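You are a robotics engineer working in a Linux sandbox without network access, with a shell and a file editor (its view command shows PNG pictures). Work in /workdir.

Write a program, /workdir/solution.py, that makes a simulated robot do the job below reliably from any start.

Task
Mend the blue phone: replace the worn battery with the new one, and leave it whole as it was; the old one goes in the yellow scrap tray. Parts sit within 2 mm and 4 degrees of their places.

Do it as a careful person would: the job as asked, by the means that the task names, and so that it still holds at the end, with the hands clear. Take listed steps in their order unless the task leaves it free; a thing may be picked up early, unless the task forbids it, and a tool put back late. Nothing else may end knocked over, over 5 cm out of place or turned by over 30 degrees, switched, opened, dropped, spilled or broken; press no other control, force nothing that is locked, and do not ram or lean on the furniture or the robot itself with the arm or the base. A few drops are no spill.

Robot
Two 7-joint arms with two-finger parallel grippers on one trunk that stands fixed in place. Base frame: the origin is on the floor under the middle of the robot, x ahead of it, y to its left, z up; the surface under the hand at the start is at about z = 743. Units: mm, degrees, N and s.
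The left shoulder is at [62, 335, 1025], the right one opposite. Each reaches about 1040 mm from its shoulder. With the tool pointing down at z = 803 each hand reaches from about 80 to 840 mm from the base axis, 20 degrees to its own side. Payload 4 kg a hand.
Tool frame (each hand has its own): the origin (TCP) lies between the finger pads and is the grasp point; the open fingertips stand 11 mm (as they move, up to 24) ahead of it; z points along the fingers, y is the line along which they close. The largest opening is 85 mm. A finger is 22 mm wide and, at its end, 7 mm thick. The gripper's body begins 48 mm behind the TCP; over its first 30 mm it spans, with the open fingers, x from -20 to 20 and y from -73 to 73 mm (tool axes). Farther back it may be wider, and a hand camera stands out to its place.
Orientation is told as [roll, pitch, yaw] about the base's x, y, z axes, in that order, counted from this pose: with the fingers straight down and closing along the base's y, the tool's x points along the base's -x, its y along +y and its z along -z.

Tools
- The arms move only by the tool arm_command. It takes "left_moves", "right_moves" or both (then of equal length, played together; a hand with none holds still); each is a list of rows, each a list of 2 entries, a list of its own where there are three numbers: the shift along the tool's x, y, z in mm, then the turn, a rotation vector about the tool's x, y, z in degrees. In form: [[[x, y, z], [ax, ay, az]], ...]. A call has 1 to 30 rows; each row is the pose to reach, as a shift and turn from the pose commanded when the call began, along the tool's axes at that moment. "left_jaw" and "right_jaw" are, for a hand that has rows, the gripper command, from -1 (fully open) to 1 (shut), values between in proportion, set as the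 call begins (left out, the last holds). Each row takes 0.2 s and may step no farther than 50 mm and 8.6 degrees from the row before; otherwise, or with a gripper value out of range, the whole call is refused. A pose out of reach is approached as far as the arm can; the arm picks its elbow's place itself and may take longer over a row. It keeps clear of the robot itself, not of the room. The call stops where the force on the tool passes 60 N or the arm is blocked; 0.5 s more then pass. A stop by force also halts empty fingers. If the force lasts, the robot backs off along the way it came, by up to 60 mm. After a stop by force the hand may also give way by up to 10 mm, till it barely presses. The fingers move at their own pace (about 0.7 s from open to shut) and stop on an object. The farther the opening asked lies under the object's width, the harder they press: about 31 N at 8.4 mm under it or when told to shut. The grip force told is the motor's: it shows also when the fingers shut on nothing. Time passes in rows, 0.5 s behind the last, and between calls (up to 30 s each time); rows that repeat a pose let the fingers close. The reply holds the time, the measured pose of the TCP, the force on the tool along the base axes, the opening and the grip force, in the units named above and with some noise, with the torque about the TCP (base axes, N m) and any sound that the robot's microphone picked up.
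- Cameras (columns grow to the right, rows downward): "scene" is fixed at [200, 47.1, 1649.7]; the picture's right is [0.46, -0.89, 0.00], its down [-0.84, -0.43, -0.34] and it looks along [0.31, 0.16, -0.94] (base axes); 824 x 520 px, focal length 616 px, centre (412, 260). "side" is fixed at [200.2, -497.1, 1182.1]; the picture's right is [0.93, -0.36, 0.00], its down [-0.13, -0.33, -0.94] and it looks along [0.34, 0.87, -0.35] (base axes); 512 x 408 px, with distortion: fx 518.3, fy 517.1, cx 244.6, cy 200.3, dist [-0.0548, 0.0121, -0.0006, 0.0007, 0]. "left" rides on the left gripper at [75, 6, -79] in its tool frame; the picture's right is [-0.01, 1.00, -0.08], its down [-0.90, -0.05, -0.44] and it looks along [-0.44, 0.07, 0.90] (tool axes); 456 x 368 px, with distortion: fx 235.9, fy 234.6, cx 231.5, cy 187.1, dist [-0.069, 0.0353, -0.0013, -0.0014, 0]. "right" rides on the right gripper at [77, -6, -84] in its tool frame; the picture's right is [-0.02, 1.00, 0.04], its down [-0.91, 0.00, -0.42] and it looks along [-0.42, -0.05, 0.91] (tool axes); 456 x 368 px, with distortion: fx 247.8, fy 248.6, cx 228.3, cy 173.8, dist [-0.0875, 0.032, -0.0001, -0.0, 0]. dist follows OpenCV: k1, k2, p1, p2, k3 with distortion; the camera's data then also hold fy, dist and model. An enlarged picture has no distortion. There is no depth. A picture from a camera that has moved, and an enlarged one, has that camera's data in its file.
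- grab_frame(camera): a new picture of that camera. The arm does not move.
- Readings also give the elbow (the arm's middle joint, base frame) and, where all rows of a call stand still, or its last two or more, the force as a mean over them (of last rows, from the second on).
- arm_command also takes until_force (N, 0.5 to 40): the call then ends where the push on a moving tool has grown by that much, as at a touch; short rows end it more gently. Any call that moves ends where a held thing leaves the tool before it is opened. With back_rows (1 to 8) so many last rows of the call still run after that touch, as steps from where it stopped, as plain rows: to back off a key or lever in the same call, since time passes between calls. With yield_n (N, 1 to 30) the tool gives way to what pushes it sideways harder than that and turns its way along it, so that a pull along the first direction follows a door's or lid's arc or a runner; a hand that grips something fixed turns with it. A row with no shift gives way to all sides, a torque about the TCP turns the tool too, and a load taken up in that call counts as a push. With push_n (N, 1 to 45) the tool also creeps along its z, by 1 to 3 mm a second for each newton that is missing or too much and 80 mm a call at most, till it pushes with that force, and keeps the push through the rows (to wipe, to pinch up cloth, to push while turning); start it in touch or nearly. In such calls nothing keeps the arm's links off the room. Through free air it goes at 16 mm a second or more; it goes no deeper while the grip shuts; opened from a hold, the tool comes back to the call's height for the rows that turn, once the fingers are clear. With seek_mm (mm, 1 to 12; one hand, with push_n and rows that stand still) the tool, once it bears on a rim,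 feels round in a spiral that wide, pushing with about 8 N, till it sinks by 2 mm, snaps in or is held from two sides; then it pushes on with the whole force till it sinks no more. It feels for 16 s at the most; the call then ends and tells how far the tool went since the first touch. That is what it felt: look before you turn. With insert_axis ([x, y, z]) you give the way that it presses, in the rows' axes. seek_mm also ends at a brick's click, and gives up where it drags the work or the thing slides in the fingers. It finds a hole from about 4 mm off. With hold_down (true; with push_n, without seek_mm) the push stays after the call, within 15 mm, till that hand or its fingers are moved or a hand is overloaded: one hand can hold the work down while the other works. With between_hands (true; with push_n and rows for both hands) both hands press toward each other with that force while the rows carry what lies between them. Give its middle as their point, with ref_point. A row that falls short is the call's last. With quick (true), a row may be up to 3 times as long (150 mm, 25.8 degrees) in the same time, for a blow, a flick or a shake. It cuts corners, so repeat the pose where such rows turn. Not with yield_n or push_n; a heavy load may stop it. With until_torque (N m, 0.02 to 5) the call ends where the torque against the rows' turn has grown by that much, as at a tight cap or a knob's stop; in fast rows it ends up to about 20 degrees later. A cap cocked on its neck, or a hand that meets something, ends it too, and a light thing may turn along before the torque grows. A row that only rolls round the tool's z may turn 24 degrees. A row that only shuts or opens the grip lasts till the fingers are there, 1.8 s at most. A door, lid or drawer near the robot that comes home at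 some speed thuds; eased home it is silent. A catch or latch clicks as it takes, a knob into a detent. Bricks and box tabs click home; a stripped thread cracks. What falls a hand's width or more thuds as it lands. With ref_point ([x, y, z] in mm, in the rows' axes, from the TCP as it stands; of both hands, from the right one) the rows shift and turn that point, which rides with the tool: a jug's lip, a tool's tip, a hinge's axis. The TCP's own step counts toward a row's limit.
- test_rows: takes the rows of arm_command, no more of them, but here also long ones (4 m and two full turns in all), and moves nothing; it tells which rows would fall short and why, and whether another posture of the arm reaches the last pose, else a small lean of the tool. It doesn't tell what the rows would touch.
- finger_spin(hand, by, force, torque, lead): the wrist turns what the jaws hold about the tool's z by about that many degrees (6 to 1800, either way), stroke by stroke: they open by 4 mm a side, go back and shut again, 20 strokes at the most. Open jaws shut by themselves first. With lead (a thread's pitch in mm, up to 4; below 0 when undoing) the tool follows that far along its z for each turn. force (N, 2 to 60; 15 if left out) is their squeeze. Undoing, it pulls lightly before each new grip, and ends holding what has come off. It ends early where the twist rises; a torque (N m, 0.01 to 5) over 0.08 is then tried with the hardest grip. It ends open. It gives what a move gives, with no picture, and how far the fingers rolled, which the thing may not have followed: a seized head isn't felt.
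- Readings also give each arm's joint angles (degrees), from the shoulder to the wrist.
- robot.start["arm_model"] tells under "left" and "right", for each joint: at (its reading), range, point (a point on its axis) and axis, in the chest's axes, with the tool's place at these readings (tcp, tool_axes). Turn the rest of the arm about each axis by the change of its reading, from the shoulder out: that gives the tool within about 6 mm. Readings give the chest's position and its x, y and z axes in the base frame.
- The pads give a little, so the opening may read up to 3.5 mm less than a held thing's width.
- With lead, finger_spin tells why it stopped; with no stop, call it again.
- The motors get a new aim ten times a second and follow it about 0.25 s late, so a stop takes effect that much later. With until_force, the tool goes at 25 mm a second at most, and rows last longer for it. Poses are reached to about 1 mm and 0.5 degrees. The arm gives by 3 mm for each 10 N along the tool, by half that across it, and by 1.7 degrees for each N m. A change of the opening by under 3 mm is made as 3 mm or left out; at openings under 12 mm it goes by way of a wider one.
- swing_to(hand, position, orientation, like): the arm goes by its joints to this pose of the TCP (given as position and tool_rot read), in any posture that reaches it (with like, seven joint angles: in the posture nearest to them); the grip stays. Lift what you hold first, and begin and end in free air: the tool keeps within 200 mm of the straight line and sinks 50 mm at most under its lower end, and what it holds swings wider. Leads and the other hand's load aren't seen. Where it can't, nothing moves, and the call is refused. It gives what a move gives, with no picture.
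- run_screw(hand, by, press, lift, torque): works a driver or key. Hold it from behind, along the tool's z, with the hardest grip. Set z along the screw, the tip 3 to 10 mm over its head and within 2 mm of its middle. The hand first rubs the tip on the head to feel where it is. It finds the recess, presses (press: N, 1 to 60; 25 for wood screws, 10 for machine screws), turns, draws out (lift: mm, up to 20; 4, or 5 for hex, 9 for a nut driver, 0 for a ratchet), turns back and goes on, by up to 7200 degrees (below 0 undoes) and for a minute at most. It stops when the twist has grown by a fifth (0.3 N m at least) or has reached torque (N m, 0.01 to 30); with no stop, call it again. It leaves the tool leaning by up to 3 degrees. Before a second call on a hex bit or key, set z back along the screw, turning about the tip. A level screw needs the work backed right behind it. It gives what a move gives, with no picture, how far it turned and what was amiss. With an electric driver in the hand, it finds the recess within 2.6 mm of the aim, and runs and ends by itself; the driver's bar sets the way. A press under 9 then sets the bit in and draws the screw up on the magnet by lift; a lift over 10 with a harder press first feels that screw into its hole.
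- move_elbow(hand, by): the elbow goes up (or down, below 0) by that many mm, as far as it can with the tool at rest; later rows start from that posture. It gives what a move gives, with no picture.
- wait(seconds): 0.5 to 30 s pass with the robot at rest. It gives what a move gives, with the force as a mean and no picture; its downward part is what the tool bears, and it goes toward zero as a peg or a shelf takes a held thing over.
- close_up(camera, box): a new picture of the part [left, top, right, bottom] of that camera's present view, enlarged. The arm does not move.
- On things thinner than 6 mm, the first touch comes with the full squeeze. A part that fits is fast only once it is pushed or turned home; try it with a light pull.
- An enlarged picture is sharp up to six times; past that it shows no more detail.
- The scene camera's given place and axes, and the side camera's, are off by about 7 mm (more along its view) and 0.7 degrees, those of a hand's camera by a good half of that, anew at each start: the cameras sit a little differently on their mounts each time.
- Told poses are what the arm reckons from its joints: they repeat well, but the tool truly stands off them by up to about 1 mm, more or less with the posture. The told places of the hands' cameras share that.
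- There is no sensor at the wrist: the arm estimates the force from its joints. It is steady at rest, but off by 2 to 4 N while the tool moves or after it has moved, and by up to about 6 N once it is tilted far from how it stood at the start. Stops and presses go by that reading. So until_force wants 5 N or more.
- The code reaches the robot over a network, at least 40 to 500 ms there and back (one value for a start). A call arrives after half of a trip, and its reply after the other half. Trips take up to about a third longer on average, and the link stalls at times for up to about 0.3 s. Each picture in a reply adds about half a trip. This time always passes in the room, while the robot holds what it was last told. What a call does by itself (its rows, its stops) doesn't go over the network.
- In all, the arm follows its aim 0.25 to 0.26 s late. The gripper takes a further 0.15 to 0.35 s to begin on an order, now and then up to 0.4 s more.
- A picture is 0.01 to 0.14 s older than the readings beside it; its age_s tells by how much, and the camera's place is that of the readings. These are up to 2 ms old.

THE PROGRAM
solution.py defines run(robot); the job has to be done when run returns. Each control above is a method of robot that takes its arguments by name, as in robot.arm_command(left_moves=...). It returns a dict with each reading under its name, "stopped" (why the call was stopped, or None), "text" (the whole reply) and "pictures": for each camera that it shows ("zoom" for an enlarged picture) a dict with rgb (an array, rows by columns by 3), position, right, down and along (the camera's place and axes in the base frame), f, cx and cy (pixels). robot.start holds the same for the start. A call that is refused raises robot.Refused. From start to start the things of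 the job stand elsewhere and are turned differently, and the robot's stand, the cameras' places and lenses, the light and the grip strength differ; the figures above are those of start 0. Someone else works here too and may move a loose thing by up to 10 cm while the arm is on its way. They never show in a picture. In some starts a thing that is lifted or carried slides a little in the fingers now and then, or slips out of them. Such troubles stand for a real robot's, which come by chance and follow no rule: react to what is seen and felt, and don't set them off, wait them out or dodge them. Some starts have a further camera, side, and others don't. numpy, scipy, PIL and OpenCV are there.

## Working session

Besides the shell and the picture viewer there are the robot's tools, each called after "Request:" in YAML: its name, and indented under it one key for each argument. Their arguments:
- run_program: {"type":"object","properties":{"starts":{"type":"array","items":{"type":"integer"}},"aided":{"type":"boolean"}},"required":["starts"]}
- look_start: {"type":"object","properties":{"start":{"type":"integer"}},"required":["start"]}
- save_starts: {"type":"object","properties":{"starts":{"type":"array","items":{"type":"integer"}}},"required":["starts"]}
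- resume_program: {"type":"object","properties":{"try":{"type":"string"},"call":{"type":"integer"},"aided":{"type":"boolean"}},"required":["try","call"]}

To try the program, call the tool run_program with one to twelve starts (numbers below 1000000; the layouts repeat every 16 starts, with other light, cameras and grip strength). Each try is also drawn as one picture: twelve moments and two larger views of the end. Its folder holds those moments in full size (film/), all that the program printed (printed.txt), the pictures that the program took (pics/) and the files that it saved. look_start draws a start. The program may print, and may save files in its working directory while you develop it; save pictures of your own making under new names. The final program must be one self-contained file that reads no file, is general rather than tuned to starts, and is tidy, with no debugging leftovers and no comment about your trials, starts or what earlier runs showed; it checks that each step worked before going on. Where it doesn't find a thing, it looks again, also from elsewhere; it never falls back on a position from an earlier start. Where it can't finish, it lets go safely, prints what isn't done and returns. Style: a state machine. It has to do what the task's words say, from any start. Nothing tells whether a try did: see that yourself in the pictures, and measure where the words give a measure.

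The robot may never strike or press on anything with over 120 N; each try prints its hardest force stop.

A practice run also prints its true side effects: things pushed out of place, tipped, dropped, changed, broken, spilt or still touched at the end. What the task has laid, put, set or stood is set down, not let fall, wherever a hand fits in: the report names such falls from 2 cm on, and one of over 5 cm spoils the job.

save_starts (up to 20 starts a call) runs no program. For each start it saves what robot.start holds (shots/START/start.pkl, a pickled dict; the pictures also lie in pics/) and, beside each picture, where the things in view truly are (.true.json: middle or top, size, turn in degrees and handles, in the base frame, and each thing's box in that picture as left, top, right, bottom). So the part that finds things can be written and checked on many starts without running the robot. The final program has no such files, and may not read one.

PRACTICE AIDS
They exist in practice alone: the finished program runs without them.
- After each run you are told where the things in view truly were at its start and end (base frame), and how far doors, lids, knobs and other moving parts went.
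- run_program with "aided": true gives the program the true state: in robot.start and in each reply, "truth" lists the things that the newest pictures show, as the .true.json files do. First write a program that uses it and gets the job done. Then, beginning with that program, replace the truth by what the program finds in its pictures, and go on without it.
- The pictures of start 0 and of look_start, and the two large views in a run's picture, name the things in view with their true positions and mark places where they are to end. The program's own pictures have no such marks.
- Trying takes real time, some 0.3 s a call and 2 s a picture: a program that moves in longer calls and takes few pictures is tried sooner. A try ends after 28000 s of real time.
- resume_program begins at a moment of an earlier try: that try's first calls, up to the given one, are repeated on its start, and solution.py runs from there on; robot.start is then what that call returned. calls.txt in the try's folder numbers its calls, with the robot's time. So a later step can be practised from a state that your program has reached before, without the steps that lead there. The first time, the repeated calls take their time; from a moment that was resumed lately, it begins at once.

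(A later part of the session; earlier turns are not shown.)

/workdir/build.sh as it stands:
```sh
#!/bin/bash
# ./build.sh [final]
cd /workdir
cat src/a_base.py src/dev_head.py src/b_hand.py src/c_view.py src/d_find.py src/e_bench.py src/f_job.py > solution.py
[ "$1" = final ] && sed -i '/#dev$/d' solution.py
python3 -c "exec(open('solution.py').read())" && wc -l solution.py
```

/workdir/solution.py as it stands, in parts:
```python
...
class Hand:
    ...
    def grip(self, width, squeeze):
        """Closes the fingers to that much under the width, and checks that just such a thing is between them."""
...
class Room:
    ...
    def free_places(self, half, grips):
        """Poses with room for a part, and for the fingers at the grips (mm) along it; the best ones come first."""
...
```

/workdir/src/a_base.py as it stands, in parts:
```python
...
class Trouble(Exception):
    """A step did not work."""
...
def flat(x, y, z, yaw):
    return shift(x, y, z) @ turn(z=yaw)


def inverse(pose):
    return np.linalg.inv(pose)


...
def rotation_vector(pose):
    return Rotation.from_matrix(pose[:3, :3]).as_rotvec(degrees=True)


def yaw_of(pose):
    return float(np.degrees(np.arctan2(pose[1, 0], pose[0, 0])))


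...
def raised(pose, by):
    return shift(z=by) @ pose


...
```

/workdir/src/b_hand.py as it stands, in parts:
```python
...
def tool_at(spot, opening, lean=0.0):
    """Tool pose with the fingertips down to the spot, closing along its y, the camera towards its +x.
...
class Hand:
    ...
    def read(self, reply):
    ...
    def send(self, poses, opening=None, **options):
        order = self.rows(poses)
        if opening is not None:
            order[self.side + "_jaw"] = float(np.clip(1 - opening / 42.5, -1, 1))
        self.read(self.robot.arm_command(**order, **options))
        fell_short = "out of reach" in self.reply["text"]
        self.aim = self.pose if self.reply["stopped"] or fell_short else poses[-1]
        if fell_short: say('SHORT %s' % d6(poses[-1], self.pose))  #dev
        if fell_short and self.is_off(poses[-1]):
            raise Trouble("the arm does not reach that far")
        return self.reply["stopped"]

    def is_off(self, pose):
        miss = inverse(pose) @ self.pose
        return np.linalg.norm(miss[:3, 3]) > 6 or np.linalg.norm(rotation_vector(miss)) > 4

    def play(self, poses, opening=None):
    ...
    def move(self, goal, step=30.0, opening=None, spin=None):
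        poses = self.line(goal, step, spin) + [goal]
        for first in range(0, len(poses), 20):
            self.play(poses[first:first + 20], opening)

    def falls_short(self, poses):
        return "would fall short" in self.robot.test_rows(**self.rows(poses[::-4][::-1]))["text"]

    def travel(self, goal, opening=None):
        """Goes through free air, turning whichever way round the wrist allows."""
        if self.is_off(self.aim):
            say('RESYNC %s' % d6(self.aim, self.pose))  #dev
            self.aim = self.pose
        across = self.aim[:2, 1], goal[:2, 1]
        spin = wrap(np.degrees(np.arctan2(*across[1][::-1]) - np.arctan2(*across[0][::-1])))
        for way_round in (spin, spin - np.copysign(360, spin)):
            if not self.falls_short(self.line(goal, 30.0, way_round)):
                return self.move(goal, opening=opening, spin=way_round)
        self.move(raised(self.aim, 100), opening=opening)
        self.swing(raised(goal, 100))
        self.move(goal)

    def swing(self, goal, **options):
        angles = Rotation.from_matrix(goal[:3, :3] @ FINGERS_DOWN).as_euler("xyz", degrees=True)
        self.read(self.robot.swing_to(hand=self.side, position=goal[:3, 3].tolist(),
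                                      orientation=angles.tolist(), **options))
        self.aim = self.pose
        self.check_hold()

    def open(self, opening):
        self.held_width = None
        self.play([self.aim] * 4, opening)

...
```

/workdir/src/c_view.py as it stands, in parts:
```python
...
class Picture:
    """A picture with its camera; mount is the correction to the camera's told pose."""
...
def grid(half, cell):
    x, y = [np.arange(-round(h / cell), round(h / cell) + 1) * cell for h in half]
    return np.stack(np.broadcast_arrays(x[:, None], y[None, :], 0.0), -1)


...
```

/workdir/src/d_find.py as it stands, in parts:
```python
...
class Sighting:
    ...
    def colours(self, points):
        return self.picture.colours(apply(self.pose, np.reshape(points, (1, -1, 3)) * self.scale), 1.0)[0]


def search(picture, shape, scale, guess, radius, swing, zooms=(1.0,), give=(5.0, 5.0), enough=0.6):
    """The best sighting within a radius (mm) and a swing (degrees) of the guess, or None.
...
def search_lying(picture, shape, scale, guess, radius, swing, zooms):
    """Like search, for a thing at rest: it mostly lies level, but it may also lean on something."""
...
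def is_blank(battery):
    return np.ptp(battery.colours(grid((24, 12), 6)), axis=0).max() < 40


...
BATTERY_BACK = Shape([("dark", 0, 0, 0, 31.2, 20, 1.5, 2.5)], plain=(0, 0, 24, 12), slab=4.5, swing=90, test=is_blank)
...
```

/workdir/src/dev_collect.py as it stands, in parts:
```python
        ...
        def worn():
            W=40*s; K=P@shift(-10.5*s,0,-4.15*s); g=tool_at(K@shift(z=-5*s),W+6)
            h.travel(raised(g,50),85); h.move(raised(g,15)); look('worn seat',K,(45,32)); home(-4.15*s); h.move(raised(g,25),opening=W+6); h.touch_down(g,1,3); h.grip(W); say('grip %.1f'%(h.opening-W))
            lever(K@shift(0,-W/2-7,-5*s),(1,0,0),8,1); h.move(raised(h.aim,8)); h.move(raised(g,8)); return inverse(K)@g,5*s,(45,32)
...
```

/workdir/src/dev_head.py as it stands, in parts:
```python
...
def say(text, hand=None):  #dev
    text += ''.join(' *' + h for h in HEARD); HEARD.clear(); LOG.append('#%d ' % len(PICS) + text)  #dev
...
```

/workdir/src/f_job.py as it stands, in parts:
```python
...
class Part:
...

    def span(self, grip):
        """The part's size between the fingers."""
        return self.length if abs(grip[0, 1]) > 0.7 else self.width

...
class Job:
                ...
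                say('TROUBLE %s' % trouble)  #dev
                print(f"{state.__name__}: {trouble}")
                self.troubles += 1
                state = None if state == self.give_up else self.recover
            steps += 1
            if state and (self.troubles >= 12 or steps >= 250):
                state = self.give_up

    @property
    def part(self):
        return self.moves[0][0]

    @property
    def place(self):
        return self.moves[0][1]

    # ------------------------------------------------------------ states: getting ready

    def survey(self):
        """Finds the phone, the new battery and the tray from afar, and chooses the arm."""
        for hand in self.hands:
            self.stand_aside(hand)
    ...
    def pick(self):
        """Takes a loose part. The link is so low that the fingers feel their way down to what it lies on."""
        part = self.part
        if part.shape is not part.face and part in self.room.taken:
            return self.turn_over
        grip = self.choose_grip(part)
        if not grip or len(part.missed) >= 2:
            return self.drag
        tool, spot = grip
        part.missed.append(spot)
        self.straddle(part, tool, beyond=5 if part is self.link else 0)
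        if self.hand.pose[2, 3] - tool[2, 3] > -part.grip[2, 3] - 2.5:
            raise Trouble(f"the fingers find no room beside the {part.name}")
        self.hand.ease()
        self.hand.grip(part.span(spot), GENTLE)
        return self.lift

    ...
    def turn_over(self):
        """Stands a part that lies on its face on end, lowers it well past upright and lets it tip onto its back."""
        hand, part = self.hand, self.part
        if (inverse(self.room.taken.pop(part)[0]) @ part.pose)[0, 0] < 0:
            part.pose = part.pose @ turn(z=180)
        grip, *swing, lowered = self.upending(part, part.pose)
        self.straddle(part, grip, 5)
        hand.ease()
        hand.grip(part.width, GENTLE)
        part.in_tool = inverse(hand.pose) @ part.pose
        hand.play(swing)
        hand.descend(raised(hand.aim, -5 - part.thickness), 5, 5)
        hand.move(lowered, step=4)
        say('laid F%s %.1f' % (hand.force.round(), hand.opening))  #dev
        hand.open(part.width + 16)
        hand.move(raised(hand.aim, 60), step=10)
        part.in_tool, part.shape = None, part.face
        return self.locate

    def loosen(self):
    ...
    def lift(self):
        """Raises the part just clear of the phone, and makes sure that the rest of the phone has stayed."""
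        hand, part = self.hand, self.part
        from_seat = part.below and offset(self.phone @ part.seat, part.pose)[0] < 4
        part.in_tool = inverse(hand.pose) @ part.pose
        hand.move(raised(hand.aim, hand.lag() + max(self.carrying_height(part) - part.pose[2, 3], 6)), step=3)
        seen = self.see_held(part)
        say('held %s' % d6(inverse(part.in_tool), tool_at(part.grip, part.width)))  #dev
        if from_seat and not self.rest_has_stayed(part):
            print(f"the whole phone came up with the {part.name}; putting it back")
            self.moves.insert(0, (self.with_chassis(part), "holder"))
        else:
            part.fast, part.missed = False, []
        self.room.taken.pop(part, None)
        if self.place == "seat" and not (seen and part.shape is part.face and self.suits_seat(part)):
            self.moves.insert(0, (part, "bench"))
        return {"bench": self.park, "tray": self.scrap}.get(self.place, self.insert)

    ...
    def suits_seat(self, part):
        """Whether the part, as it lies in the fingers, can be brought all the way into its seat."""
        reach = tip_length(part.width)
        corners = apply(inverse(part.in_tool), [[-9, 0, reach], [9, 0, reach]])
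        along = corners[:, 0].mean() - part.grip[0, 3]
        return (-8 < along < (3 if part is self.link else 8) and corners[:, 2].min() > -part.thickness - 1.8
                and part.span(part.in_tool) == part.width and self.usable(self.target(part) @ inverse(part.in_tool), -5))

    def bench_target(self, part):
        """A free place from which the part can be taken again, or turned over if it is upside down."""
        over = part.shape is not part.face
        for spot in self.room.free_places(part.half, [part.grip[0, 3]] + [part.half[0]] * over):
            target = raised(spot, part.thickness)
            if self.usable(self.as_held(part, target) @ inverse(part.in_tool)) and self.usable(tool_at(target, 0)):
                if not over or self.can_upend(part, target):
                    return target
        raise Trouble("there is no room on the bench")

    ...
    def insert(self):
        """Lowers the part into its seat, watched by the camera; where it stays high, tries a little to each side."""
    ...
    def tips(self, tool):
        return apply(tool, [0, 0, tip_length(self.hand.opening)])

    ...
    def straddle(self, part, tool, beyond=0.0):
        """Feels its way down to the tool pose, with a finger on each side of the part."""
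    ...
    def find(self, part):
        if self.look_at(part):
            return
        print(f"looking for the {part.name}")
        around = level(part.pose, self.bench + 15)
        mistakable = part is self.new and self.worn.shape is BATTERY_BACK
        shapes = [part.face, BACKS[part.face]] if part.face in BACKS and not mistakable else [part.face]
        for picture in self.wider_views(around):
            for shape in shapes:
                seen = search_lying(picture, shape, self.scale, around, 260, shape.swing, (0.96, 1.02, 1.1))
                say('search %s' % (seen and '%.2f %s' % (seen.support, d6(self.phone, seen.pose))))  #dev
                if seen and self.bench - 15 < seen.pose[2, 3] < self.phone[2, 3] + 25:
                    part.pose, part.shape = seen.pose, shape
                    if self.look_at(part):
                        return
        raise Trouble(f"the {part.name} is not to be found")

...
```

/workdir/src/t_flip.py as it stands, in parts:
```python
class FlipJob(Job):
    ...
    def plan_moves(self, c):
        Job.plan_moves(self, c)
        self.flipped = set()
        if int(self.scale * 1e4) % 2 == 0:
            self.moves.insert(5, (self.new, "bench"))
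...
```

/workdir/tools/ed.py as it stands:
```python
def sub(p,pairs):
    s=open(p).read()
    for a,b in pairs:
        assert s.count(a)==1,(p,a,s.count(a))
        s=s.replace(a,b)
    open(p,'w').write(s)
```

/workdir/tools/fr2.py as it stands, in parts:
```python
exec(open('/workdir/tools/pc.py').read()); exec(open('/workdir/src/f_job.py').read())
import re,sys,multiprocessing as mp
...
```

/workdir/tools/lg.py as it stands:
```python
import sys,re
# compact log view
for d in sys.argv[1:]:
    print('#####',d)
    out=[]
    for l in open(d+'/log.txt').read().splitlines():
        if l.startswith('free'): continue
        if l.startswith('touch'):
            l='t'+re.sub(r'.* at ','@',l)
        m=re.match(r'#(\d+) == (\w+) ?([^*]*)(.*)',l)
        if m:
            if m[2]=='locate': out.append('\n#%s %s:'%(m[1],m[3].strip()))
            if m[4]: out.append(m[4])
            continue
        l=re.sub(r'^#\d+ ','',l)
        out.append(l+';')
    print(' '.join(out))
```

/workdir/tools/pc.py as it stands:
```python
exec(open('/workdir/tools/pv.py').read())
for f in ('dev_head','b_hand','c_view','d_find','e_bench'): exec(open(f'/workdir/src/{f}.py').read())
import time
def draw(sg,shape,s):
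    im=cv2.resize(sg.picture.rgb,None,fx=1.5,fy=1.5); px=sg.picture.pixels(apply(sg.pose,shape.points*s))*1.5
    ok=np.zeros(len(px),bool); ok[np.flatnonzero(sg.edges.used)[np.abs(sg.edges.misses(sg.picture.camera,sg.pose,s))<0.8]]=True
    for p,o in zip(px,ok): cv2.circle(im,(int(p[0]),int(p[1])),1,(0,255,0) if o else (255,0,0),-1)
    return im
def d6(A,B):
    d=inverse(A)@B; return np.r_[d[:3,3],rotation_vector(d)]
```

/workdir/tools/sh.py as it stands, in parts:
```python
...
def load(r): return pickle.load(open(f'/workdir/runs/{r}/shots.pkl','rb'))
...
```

View /workdir/v/a.png

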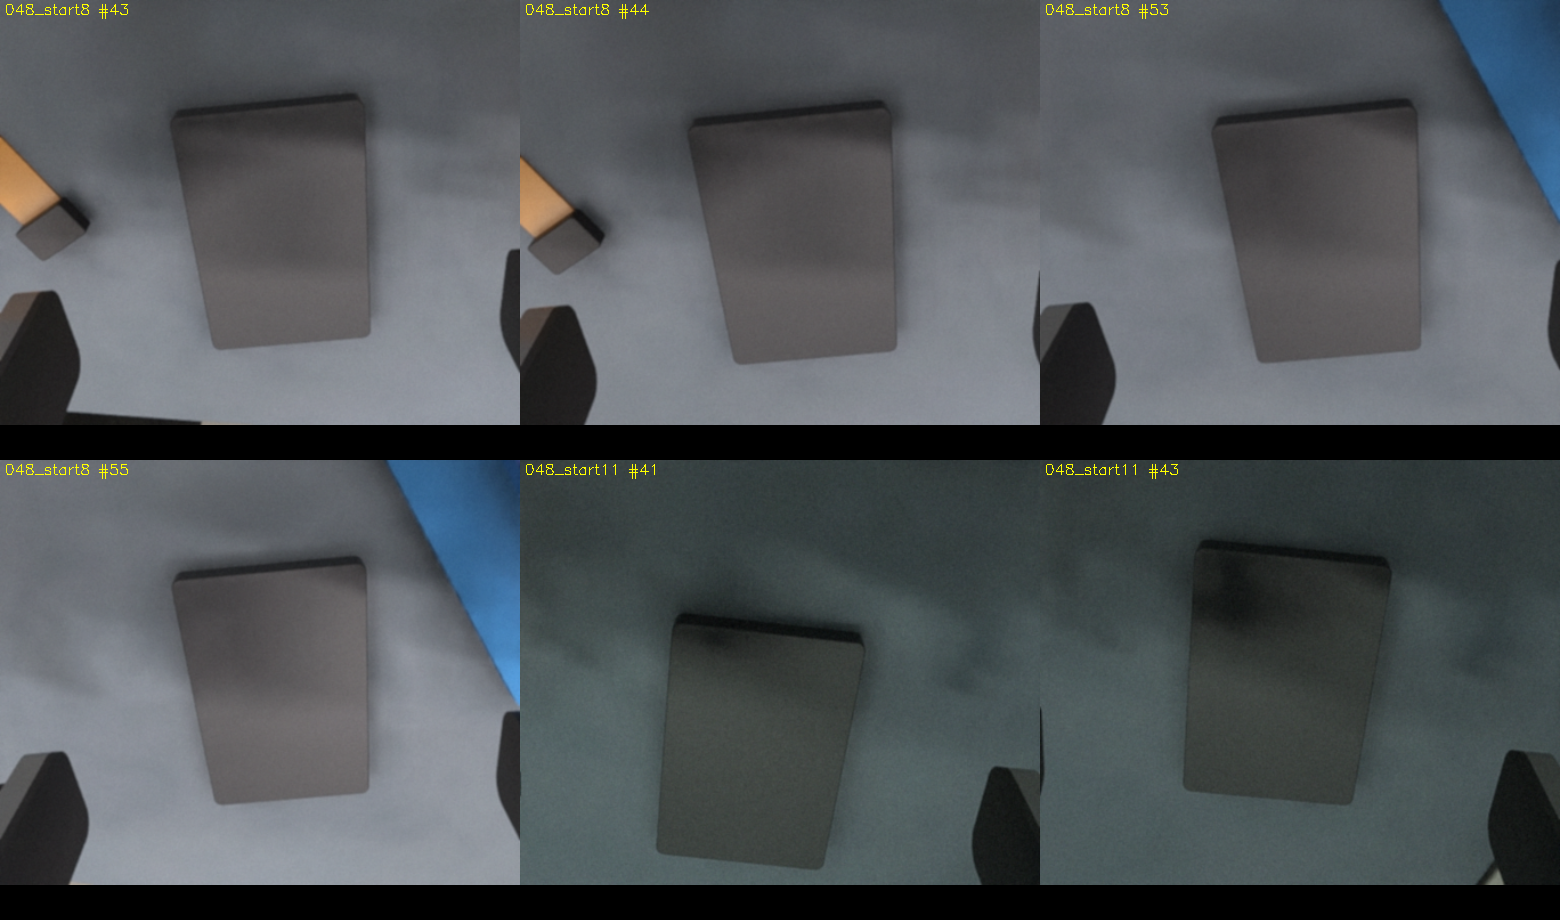

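```bash
cd /workdir && python3 - <<'E'
import sys; sys.path.insert(0,'tools')
from ed import sub
sub('src/b_hand.py',[
('''        if fell_short and self.is_off(poses[-1]):
            raise Trouble("the arm does not reach that far")
        return self.reply["stopped"]

    def is_off(self, pose):
        miss = inverse(pose) @ self.pose
        return np.linalg.norm(miss[:3, 3]) > 6 or np.linalg.norm(rotation_vector(miss)) > 4
''','''        if fell_short:
            raise Trouble("the arm does not reach that far")
        return self.reply["stopped"]
'''),
('''        if self.is_off(self.aim):
''','''        drift = inverse(self.aim) @ self.pose
        if np.linalg.norm(drift[:3, 3]) > 3.5 or np.linalg.norm(rotation_vector(drift)) > 2:
'''),
('''        self.move(raised(self.aim, 100), opening=opening)
        self.swing(raised(goal, 100))
        self.move(goal)
''','''        if not self.falls_short([raised(self.aim, 100)]):
            self.move(raised(self.aim, 100))
        say('SWING')  #dev
        self.swing(raised(goal, 100))
        self.move(goal, opening=opening)
'''),
])
sub('src/f_job.py',[
('''        hand.move(raised(hand.aim, 60), step=10)
        part.in_tool, part.shape = None, part.face
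''','''        part.in_tool, part.shape = None, part.face
        hand.move(tool_at(flat(*self.tips(lowered), yaw_of(part.pose)), hand.opening))
'''),
('beyond=5 if part is self.link else 0','beyond=7 if part is self.link or part.shape is not part.face else 0'),
('self.straddle(part, grip, 5)','self.straddle(part, grip, beyond=7)'),
('''Takes a loose part. The link is so low that the fingers feel their way down to what it lies on.''','''Takes a loose part. Where its height is hard to see, the fingers feel their way down to what it lies on.'''),
])
sub('src/d_find.py',[
('''    return np.ptp(battery.colours(grid((24, 12), 6)), axis=0).max() < 40
''','''    """Whether the battery shows no print; soft shadows may lie across it."""
    places = grid((24, 12), 4)
    return np.abs(np.diff(battery.colours(places).reshape(places.shape), axis=0)).max() < 35
''')])
E
cat > tools/bk3.py <<'E'
exec(open('/workdir/tools/pc.py').read())
import re
for r,ks,rel in (('048_start8',(43,44),(-182,-37,12)),('048_start8',(53,55,57),(-166,226,20)),('048_start11',(41,43,45),(-138,-298,19))):
    P=pickle.load(open(f'/workdir/runs/{r}/pics.pkl','rb')); L=open(f'/workdir/runs/{r}/log.txt').read()
    m=re.search(r'cal s([\d.]+) \w+ \(([^)]*)\)',L); s=float(m[1]); ph=flat(*map(float,m[2].split()))
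    for k in ks:
        pic=Picture(P[k-1][1],P[k-1][2]); a=search_lying(pic,BATTERY_BACK,s,ph@flat(rel[0],rel[1],-30,rel[2]),14,10,(.94,1,1.06))
        pl=grid((24,12),4)
        print(r,k,a and (d6(ph,a.pose).round(1),round(a.support,2),np.abs(np.diff(a.colours(pl).reshape(pl.shape), axis=0)).max().round()))
E
python3 tools/bk3.py
```

```text
048_start8 43 (array([-178.6,  -37.8,  -27.5,    1.6,   -4.3,   11.7]), np.float64(0.74), np.float32(24.0))
048_start8 44 (array([-180.5,  -37. ,  -32.3,    0. ,   -0. ,   12.6]), np.float64(0.85), np.float32(12.0))
048_start8 53 (array([-165.2,  226.8,  -32.4,    0. ,   -0. ,   20. ]), np.float64(0.91), np.float32(9.0))
048_start8 55 (array([-165.3,  226.8,  -32.2,    0. ,   -0. ,   20. ]), np.float64(0.93), np.float32(11.0))
048_start8 57 (array([-165.2,  226.9,  -32.4,    0. ,   -0. ,   20. ]), np.float64(0.88), np.float32(9.0))
048_start11 41 (array([-136.9, -298.7,  -32.2,    0. ,   -0. ,   18.5]), np.float64(0.92), np.float32(10.0))
048_start11 43 (array([-137.2, -299. ,  -32.1,    0. ,   -0. ,   18.5]), np.float64(0.97), np.float32(17.0))
048_start11 45 (array([-137. , -299.1,  -32.1,    0. ,   -0. ,   18.5]), np.float64(0.97), np.float32(16.0))
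```

```bash
cd /workdir && sed -i 's/if int(self.scale \* 1e4) % 2 == 0:/if True:/' src/t_flip.py && ./build.sh && cat src/t_flip.py >> solution.py
```

```text
1439 solution.py
```

Request:
run_program:
  starts: [8,11,9,4,120]
  aided: true

```text
start 8: the program ran to its end; ended at 1619 s after 1300 calls; force stops 0; side effects: none; picture: runs/049_start8/film.png
truly, at the start (base frame, mm): new battery middle [786.0, -45.0, 750.0], turned -120.0 degrees; phone chassis middle [697.0, 68.0, 763.0], turned -78.0 degrees; blue back cover middle [697.0, 68.0, 767.0], turned -78.0 degrees; scrap top [601.0, -116.0, 738.0], turned -46.0 degrees; blue parts board middle [619.0, 241.0, 737.0], turned 60.0 degrees; white keymat middle [635.0, 494.0, 750.0], turned -32.0 degrees; silver arrow pad middle [567.0, 532.0, 750.0], turned -32.0 degrees; clear screen lens middle [669.0, 547.0, 748.0], turned -32.0 degrees; yellow scrap tray middle [601.0, -116.0, 747.0], turned -46.0 degrees; wide parts board middle [604.0, 588.0, 740.0], turned -32.0 degrees; red front cover middle [617.0, 612.0, 743.0], turned -32.0 degrees; small display middle [702.0, 601.0, 748.0], turned -32.0 degrees; green main board middle [554.0, 651.0, 748.0], turned -32.0 degrees; leaflet middle [927.0, 149.0, 862.0], turned -69.0 degrees
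truly, at the end (base frame, mm): new battery middle [688.0, 66.0, 765.0], turned -78.0 degrees; phone chassis middle [697.0, 68.0, 763.0], turned -78.0 degrees; amber flex link middle [687.0, 66.0, 766.0], turned -80.0 degrees; black inner frame middle [697.0, 68.0, 766.0], turned -78.0 degrees; blue back cover middle [697.0, 68.0, 767.0], turned -78.0 degrees; worn battery middle [601.0, -114.0, 740.0], turned -45.0 degrees; scrap top [601.0, -116.0, 738.0], turned -46.0 degrees; yellow scrap tray middle [601.0, -116.0, 747.0], turned -46.0 degrees; blue parts board middle [619.0, 241.0, 737.0], turned 60.0 degrees; small battery board middle [785.0, -78.0, 740.0], turned -96.0 degrees; leaflet middle [927.0, 149.0, 862.0], turned -69.0 degrees
looking for the flex link
looking for the new battery
pick: the fingers find no room beside the flex link
lift: the part is not between the fingers
insert: the flex link has slid in the fingers
The battery is replaced, the phone is closed and the worn battery lies in the tray.

start 11: the program ran to its end; ended at 1628 s after 1275 calls; force stops 0; side effects: none; picture: runs/049_start11/film.png
truly, at the start (base frame, mm): new battery middle [723.0, -322.0, 753.0], turned 81.0 degrees; phone chassis middle [713.0, -130.0, 766.0], turned -98.0 degrees; blue back cover middle [713.0, -130.0, 770.0], turned -98.0 degrees; scrap top [587.0, -270.0, 740.0], turned 71.0 degrees; blue parts board middle [724.0, 87.0, 740.0], turned -66.0 degrees; yellow scrap tray middle [587.0, -270.0, 749.0], turned 71.0 degrees; blue cleaning caddy middle [586.0, -602.0, 756.0], turned -98.0 degrees; small display middle [716.0, 294.0, 751.0], turned -147.0 degrees; clear screen lens middle [680.0, 350.0, 751.0], turned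 -147.0 degrees; small battery board middle [730.0, -295.0, 743.0], turned 75.0 degrees
truly, at the end (base frame, mm): new battery middle [704.0, -129.0, 768.0], turned -98.0 degrees; phone chassis middle [713.0, -130.0, 766.0], turned -98.0 degrees; blue back cover middle [713.0, -130.0, 770.0], turned -98.0 degrees; worn battery middle [587.0, -271.0, 743.0], turned -108.0 degrees; scrap top [587.0, -270.0, 740.0], turned 71.0 degrees; yellow scrap tray middle [587.0, -270.0, 749.0], turned 71.0 degrees; blue parts board middle [724.0, 87.0, 740.0], turned -66.0 degrees; small battery board middle [730.0, -295.0, 743.0], turned 75.0 degrees; white keymat middle [644.0, 406.0, 753.0], turned -147.0 degrees; leaflet middle [966.0, -118.0, 871.0], turned -99.0 degrees
looking for the flex link
looking for the new battery
pick: the fingers find no room beside the flex link
fasten: the inner frame does not sit right
The battery is replaced, the phone is closed and the worn battery lies in the tray.

start 9: the program ran to its end; ended at 1388 s after 1069 calls; force stops 0; side effects: none; picture: runs/049_start9/film.png
truly, at the start (base frame, mm): new battery middle [606.0, 5.0, 748.0], turned 129.0 degrees; phone chassis middle [694.0, 198.0, 761.0], turned -80.0 degrees; blue back cover middle [694.0, 198.0, 764.0], turned -80.0 degrees; scrap top [768.0, 38.0, 736.0], turned -65.0 degrees; blue parts board middle [603.0, 376.0, 735.0], turned -119.0 degrees; small battery board middle [622.0, -19.0, 739.0], turned -51.0 degrees; small display middle [592.0, 669.0, 747.0], turned -101.0 degrees; clear screen lens middle [529.0, 681.0, 746.0], turned -101.0 degrees; white keymat middle [466.0, 694.0, 748.0], turned -101.0 degrees
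truly, at the end (base frame, mm): new battery middle [685.0, 196.0, 762.0], turned -80.0 degrees; phone chassis middle [694.0, 198.0, 761.0], turned -80.0 degrees; amber flex link middle [684.0, 197.0, 764.0], turned -79.0 degrees; black inner frame middle [694.0, 198.0, 763.0], turned -80.0 degrees; blue back cover middle [694.0, 198.0, 764.0], turned -80.0 degrees; worn battery middle [769.0, 39.0, 739.0], turned -95.0 degrees; scrap top [768.0, 38.0, 736.0], turned -65.0 degrees; small battery board middle [622.0, -19.0, 739.0], turned -51.0 degrees; blue parts board middle [603.0, 376.0, 735.0], turned -119.0 degrees; yellow scrap tray middle [768.0, 38.0, 745.0], turned -65.0 degrees; leaflet middle [932.0, 273.0, 868.0], turned -87.0 degrees
looking for the flex link
looking for the new battery
The battery is replaced, the phone is closed and the worn battery lies in the tray.

start 4: the program ran to its end; ended at 1752 s after 1412 calls; force stops 0; side effects: none; picture: runs/049_start4/film.png
truly, at the start (base frame, mm): new battery middle [575.0, -181.0, 746.0], turned 87.0 degrees; phone chassis middle [573.0, 4.0, 759.0], turned -96.0 degrees; blue back cover middle [573.0, 4.0, 763.0], turned -96.0 degrees; scrap top [441.0, -118.0, 735.0], turned 94.0 degrees; blue parts board middle [582.0, 226.0, 735.0], turned -64.0 degrees; yellow scrap tray middle [441.0, -118.0, 744.0], turned 94.0 degrees; blue cleaning caddy middle [479.0, -482.0, 750.0], turned -81.0 degrees; small battery board middle [582.0, -150.0, 738.0], turned 67.0 degrees
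truly, at the end (base frame, mm): new battery middle [564.0, 5.0, 761.0], turned -96.0 degrees; phone chassis middle [573.0, 4.0, 759.0], turned -96.0 degrees; amber flex link middle [564.0, 5.0, 762.0], turned 85.0 degrees; black inner frame middle [573.0, 4.0, 762.0], turned -96.0 degrees; blue back cover middle [573.0, 4.0, 763.0], turned -96.0 degrees; worn battery middle [442.0, -118.0, 738.0], turned -86.0 degrees; scrap top [441.0, -118.0, 735.0], turned 94.0 degrees; yellow scrap tray middle [441.0, -118.0, 744.0], turned 94.0 degrees; small battery board middle [582.0, -150.0, 738.0], turned 67.0 degrees; blue parts board middle [582.0, 226.0, 735.0], turned -64.0 degrees; blue cleaning caddy middle [479.0, -482.0, 750.0], turned -81.0 degrees; white spray bottle middle [603.0, -643.0, 789.0], turned -96.0 degrees; leaflet middle [810.0, 15.0, 869.0], turned -91.0 degrees; small wooden rack middle [568.0, -704.0, 769.0], turned -96.0 degrees
looking for the flex link
looking for the new battery
pick: the fingers find no room beside the flex link
pick: the fingers find no room beside the flex link
pick: the fingers find no room beside the flex link
turn_over: the part is not between the fingers
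pick: the fingers find no room beside the flex link
pick: the fingers find no room beside the flex link
The battery is replaced, the phone is closed and the worn battery lies in the tray.

start 120: the program ran to its end; ended at 599 s after 480 calls; force stops 0; side effects: none; picture: runs/049_start120/film.png
truly, at the start (base frame, mm): new battery middle [786.0, -45.0, 750.0], turned -120.0 degrees; phone chassis middle [697.0, 68.0, 763.0], turned -78.0 degrees; blue back cover middle [697.0, 68.0, 767.0], turned -78.0 degrees; scrap top [601.0, -116.0, 738.0], turned -46.0 degrees; yellow scrap tray middle [601.0, -116.0, 747.0], turned -46.0 degrees; blue parts board middle [619.0, 241.0, 737.0], turned 60.0 degrees; small battery board middle [785.0, -78.0, 740.0], turned -96.0 degrees; white keymat middle [635.0, 494.0, 750.0], turned -32.0 degrees; silver arrow pad middle [567.0, 532.0, 750.0], turned -32.0 degrees; clear screen lens middle [669.0, 547.0, 748.0], turned -32.0 degrees; blue cleaning caddy middle [774.0, -414.0, 754.0], turned -77.0 degrees; wide parts board middle [604.0, 588.0, 740.0], turned -32.0 degrees
truly, at the end (base frame, mm): new battery middle [787.0, -44.0, 750.0], turned -119.0 degrees; phone chassis middle [697.0, 68.0, 763.0], turned -78.0 degrees; amber flex link middle [581.0, 237.0, 742.0], turned -38.0 degrees; black inner frame middle [533.0, 84.0, 738.0], turned -38.0 degrees; blue back cover middle [642.0, 210.0, 745.0], turned -38.0 degrees; worn battery middle [601.0, -115.0, 740.0], turned -46.0 degrees; scrap top [603.0, -119.0, 738.0], turned -46.0 degrees; yellow scrap tray middle [603.0, -119.0, 747.0], turned -46.0 degrees; blue parts board middle [628.0, 250.0, 737.0], turned 61.0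 degrees; small battery board middle [785.0, -78.0, 740.0], turned -96.0 degrees; leaflet middle [927.0, 149.0, 862.0], turned -69.0 degrees
looking for the flex link
park: there is no room on the bench
park: there is no room on the bench
park: there is no room on the bench
park: there is no room on the bench
park: there is no room on the bench
park: there is no room on the bench
park: there is no room on the bench
park: there is no room on the bench
park: there is no room on the bench
park: there is no room on the bench
park: there is no room on the bench
park: there is no room on the bench
Not done: new battery to the bench, new battery to the seat, flex link to the seat, inner frame to the seat, back cover to the seat
```

```bash
cd /workdir && grep -h "SHORT\|RESYNC\|SWING" runs/049*/log.txt; python3 tools/lg.py runs/049_start4 runs/049_start8 runs/049_start11 | grep "flex link>seat\|####\|inner frame>seat" | cut -c1-300
```

```text
#48 RESYNC (-1.6 2.2 2.4 -.4 0 -.3)
#36 SWING
#58 SWING
#59 SWING
#60 RESYNC (-1.2 -3.5 4.3 .6 -.4 -.1)
#62 SWING
#66 SWING
#71 RESYNC (-2.3 -1.6 3.8 .4 -.4 .1)
#33 RESYNC (1.4 .6 -3.3 -.3 .2 -.1)
#58 SWING
#59 RESYNC (-2.2 2.3 5.4 -.3 -.2 .2)
##### runs/049_start4
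#57 flex link>seat: t@2.0 F8; TROUBLE the fingers find no room beside the flex link; 
#58 flex link>seat: SWING; t@1.5 F8; TROUBLE the fingers find no room beside the flex link; 
#59 flex link>seat: SWING; t@-3.3 F8; drag (-10.4 40.7 0 0) F[ 0. -6.  9.]; 
#60 flex link>seat: RESYNC (-1.2 -3.5 4.3 .6 -.4 -.1); t@1.6 F7; TROUBLE the fingers find no room beside the flex link; 
#62 flex link>seat: SWING; t@0.5 F7; grip 0.4 19N; held (85.9 -.8 -.5 2.9 .9 179.7); t@-0.8 F9; released (-.4 -.5 .1 -.2 -.1 -.1); 
#66 flex link>seat: SWING; t@3.0 F5; grip -0.0 19N; lost z773 w10.4 stop at z772; TROUBLE the part is not between the fingers; 
#67 flex link>seat: t@1.8 F6; TROUBLE the fingers find no room beside the flex link; 
#69 flex link>seat: t@1.3 F7; TROUBLE the fingers find no room beside the flex link; 
#70 flex link>seat: t@-2.8 F8; drag (-19.6 15.6 0 0) F[ 4. -4. 10.]; 
#71 flex link>seat: RESYNC (-2.3 -1.6 3.8 .4 -.4 .1); t@-0.4 F9; grip 0.4 18N; held (1.2 .1 .5 .2 -.2 -1.3); t@-1.0 F8; released (-.7 -.1 .3 .1 -.1 -.2); 
#75 flex link>seat: t@1.2 F7; grip 0.4 17N; t@0.4 F8; laid F[-1. -3.  3.] 13.7; 
#76 flex link>seat: t@-0.5 F9; grip 0.4 19N; held (-.2 -.4 -.1 -.9 -.5 -.1); t@-0.1 F7; insert (-.4 .5 .9 .1 -1.6 .1); opened 1.8 0N; released (-.3 0 -.9 0 1.3 0); sits (-.4 .2 1.0 0 0 .1); t@0.1 F6; press F8 (.1 .4 -1.3 0) *snap; press F51 (.1 -.2 -.5 0); sits (-.4 .1 -.2 0 0 .5); 
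#83 inner frame>seat: grip 0.6 19N; held (.1 -.2 .2 .1 -.8 -.4); t@0.3 F6; insert (.2 -.5 .7 0 0 -.2); press F21 (.1 -.1 -.2 0); opened 1.5 0N; released (-.2 .1 .6 0 0 0); sits (-.1 -.4 1.1 0 0 -.1); t@0.0 F7; press F24 (-.1 .3 -1.5 0) *snap; press F51 (0 -.1 -.5 0); sits (-.1 .3 -.3 0 0 0); 
##### runs/049_start8
#56 flex link>seat: t@1.6 F2; TROUBLE the fingers find no room beside the flex link; 
#57 flex link>seat: t@0.4 F5; grip 0.1 21N; lost z784 w11.2 stop at z783; TROUBLE the part is not between the fingers; 
#58 flex link>seat: SWING; t@-4.3 F7; drag (6.9 -41.4 0 0) F[-1.  5. 10.]; 
#59 flex link>seat: RESYNC (-2.2 2.3 5.4 -.3 -.2 .2); t@-1.2 F5; grip 0.1 18N; held (-1.2 -.2 3.3 -.3 2.6 .7); t@-4.3 F4; released (2.8 .1 3.6 0 0 .4); released (2.8 .1 3.7 0 0 .4); released (2.8 .1 3.6 0 0 .4); 
#65 flex link>seat: t@1.4 F3; grip 0.1 18N; t@0.3 F9; laid F[ 2. -2.  3.] 14.4; 
#66 flex link>seat: t@-0.4 F5; grip 0.1 18N; held (3.2 -.3 -1.2 -.5 -5.2 -1.0); NOT SEEN HELD; TROUBLE the flex link has slid in the fingers; NOT SEEN HELD; held (3.2 -.3 -1.2 -.5 -5.2 -1.0); rest 1.00 (.9 .2 .3 .1); NOT SEEN HELD; t@2.1 F4; released (.2 .5 -2.0 .1 -.1 -.2); 
#73 flex link>seat: t@-0.3 F6; grip 0.1 22N; held (0 -.3 -.1 -.7 -.4 0); t@-0.6 F5; insert (.7 0 1.4 0 -1.4 .6); opened 1.9 0N; released (.5 -.1 -1.2 -.1 1.1 -1.9); sits (.2 .5 1.1 0 0 -1.4); t@0.2 F4; press F19 (.4 -.6 -.9 .1) *snap; press F52 (-.7 -.1 -.7 -.1); sits (.1 .2 0 0 0 -1.5); 
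#80 inner frame>seat: grip 0.1 18N; held (0 -.1 .4 -.1 -.2 0); t@1.3 F3; insert (-.4 0 1.5 -.2 0 0); press F21 (.8 -.2 -.3 0); opened 2.3 0N; released (.1 .2 0 .2 0 -.1); sits (-.4 .6 1.5 0 0 -.1); t@-0.3 F6; press F44 (-.2 -.2 -1.4 0) *snap; press F52 (-.2 .4 -.8 .1); sits (.1 0 .4 0 0 -.2); 
##### runs/049_start11
#57 flex link>seat: t@2.0 F7; TROUBLE the fingers find no room beside the flex link; 
#58 flex link>seat: t@-0.3 F7; grip 0.1 32N; held (92.2 .2 -7.6 -8.4 -.7 -179.4); t@-0.8 F9; released (0 .2 .1 0 -.1 .1); 
#62 flex link>seat: t@1.5 F4; grip 0.1 29N; t@4.3 F10; laid F[1. 0. 1.] 14.4; 
#63 flex link>seat: t@-1.2 F5; grip 0.5 26N; held (-.6 .4 -.5 1.0 .4 -1.1); t@0.2 F5; insert (.1 -.1 1.5 -1.0 -1.7 -.5); opened 2.0 0N; released (.2 .4 -.1 1.1 1.3 .2); sits (-.3 -.2 1.2 0 0 -.2); t@-0.1 F4; press F5 (.1 .1 -1.2 0) *snap; press F50 (0 .1 -.6 0); sits (-.2 0 0 0 0 -.1); 
#71 inner frame>seat: grip 0.1 27N; held (-.3 -.2 .4 -.2 -.1 .3); t@1.4 F4; insert (-.2 -.2 1.5 .1 0 -.1); press F21 (.5 .4 -.3 0); opened 2.4 0N; released (.4 .3 .3 0 .1 2.2); sits (.5 .4 1.7 0 0 2.1); t@-0.4 F4; press F50 (.2 0 -.4 0); sits (0 .2 1.7 0 0 2.0); TROUBLE the inner frame does not sit 
#78 inner frame>seat: grip 0.1 27N; held (-.3 0 .4 -.2 -.2 0); rest 1.00 (0 0 .3 -.2); t@1.3 F2; insert (.4 -.1 1.4 0 0 .2); press F20 (.4 .2 -.3 .1); opened 2.4 0N; released (-.4 -.3 .1 0 0 .6); sits (-.2 -.2 1.7 0 0 .8); t@-0.5 F4; press F36 (.1 0 -1.6 0) *snap; press F51 (-.9 -.5 -.3 0); sits (.3
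```

```bash
cd /workdir && python3 - <<'E'
import sys; sys.path.insert(0,'tools')
from ed import sub
sub('src/f_job.py',[
('''    def span(self, grip):
''','''    @property
    def is_upside_down(self):
        return self.shape is not self.face

    def span(self, grip):
'''),
('if part.shape is not part.face and part in self.room.taken:','if part.is_upside_down and part in self.room.taken:'),
('or part.shape is not part.face else 0','or part.is_upside_down else 0'),
('> -part.grip[2, 3] - 2.5:','> -part.grip[2, 3] - (1.0 if part.is_upside_down else 2.5):'),
('not (seen and part.shape is part.face and self.suits_seat(part))','(part.is_upside_down or not seen or not self.suits_seat(part))'),
('''        over = part.shape is not part.face
        for spot in self.room.free_places(part.half, [part.grip[0, 3]] + [part.half[0]] * over):
''','''        for spot in self.room.free_places(part.half, [part.grip[0, 3]] + [part.half[0]] * part.is_upside_down):
'''),
('if not over or self.can_upend','if not part.is_upside_down or self.can_upend'),
('self.worn.shape is BATTERY_BACK','self.worn.is_upside_down'),
])
E
./build.sh final; awk 'length>120 {print FILENAME": "FNR": "$0}' solution.py; ./build.sh
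```

```text
1392 solution.py
solution.py: 793:         """Looks at the cover from several sides and touches it: that gives its pose, its size and the camera's mount."""
solution.py: 1017:                 and part.span(part.in_tool) == part.width and self.usable(self.target(part) @ inverse(part.in_tool), -5))
solution.py: 1179:             print("Not done: " + ", ".join(f"{part.name} to the {place}" for part, place in self.moves if place != "stays"))
solution.py: 1217:         blocks = [(level(self.holder, self.bench + height), half) for *half, height in np.multiply(HOLDER_BLOCKS, self.scale)]
1442 solution.py
```

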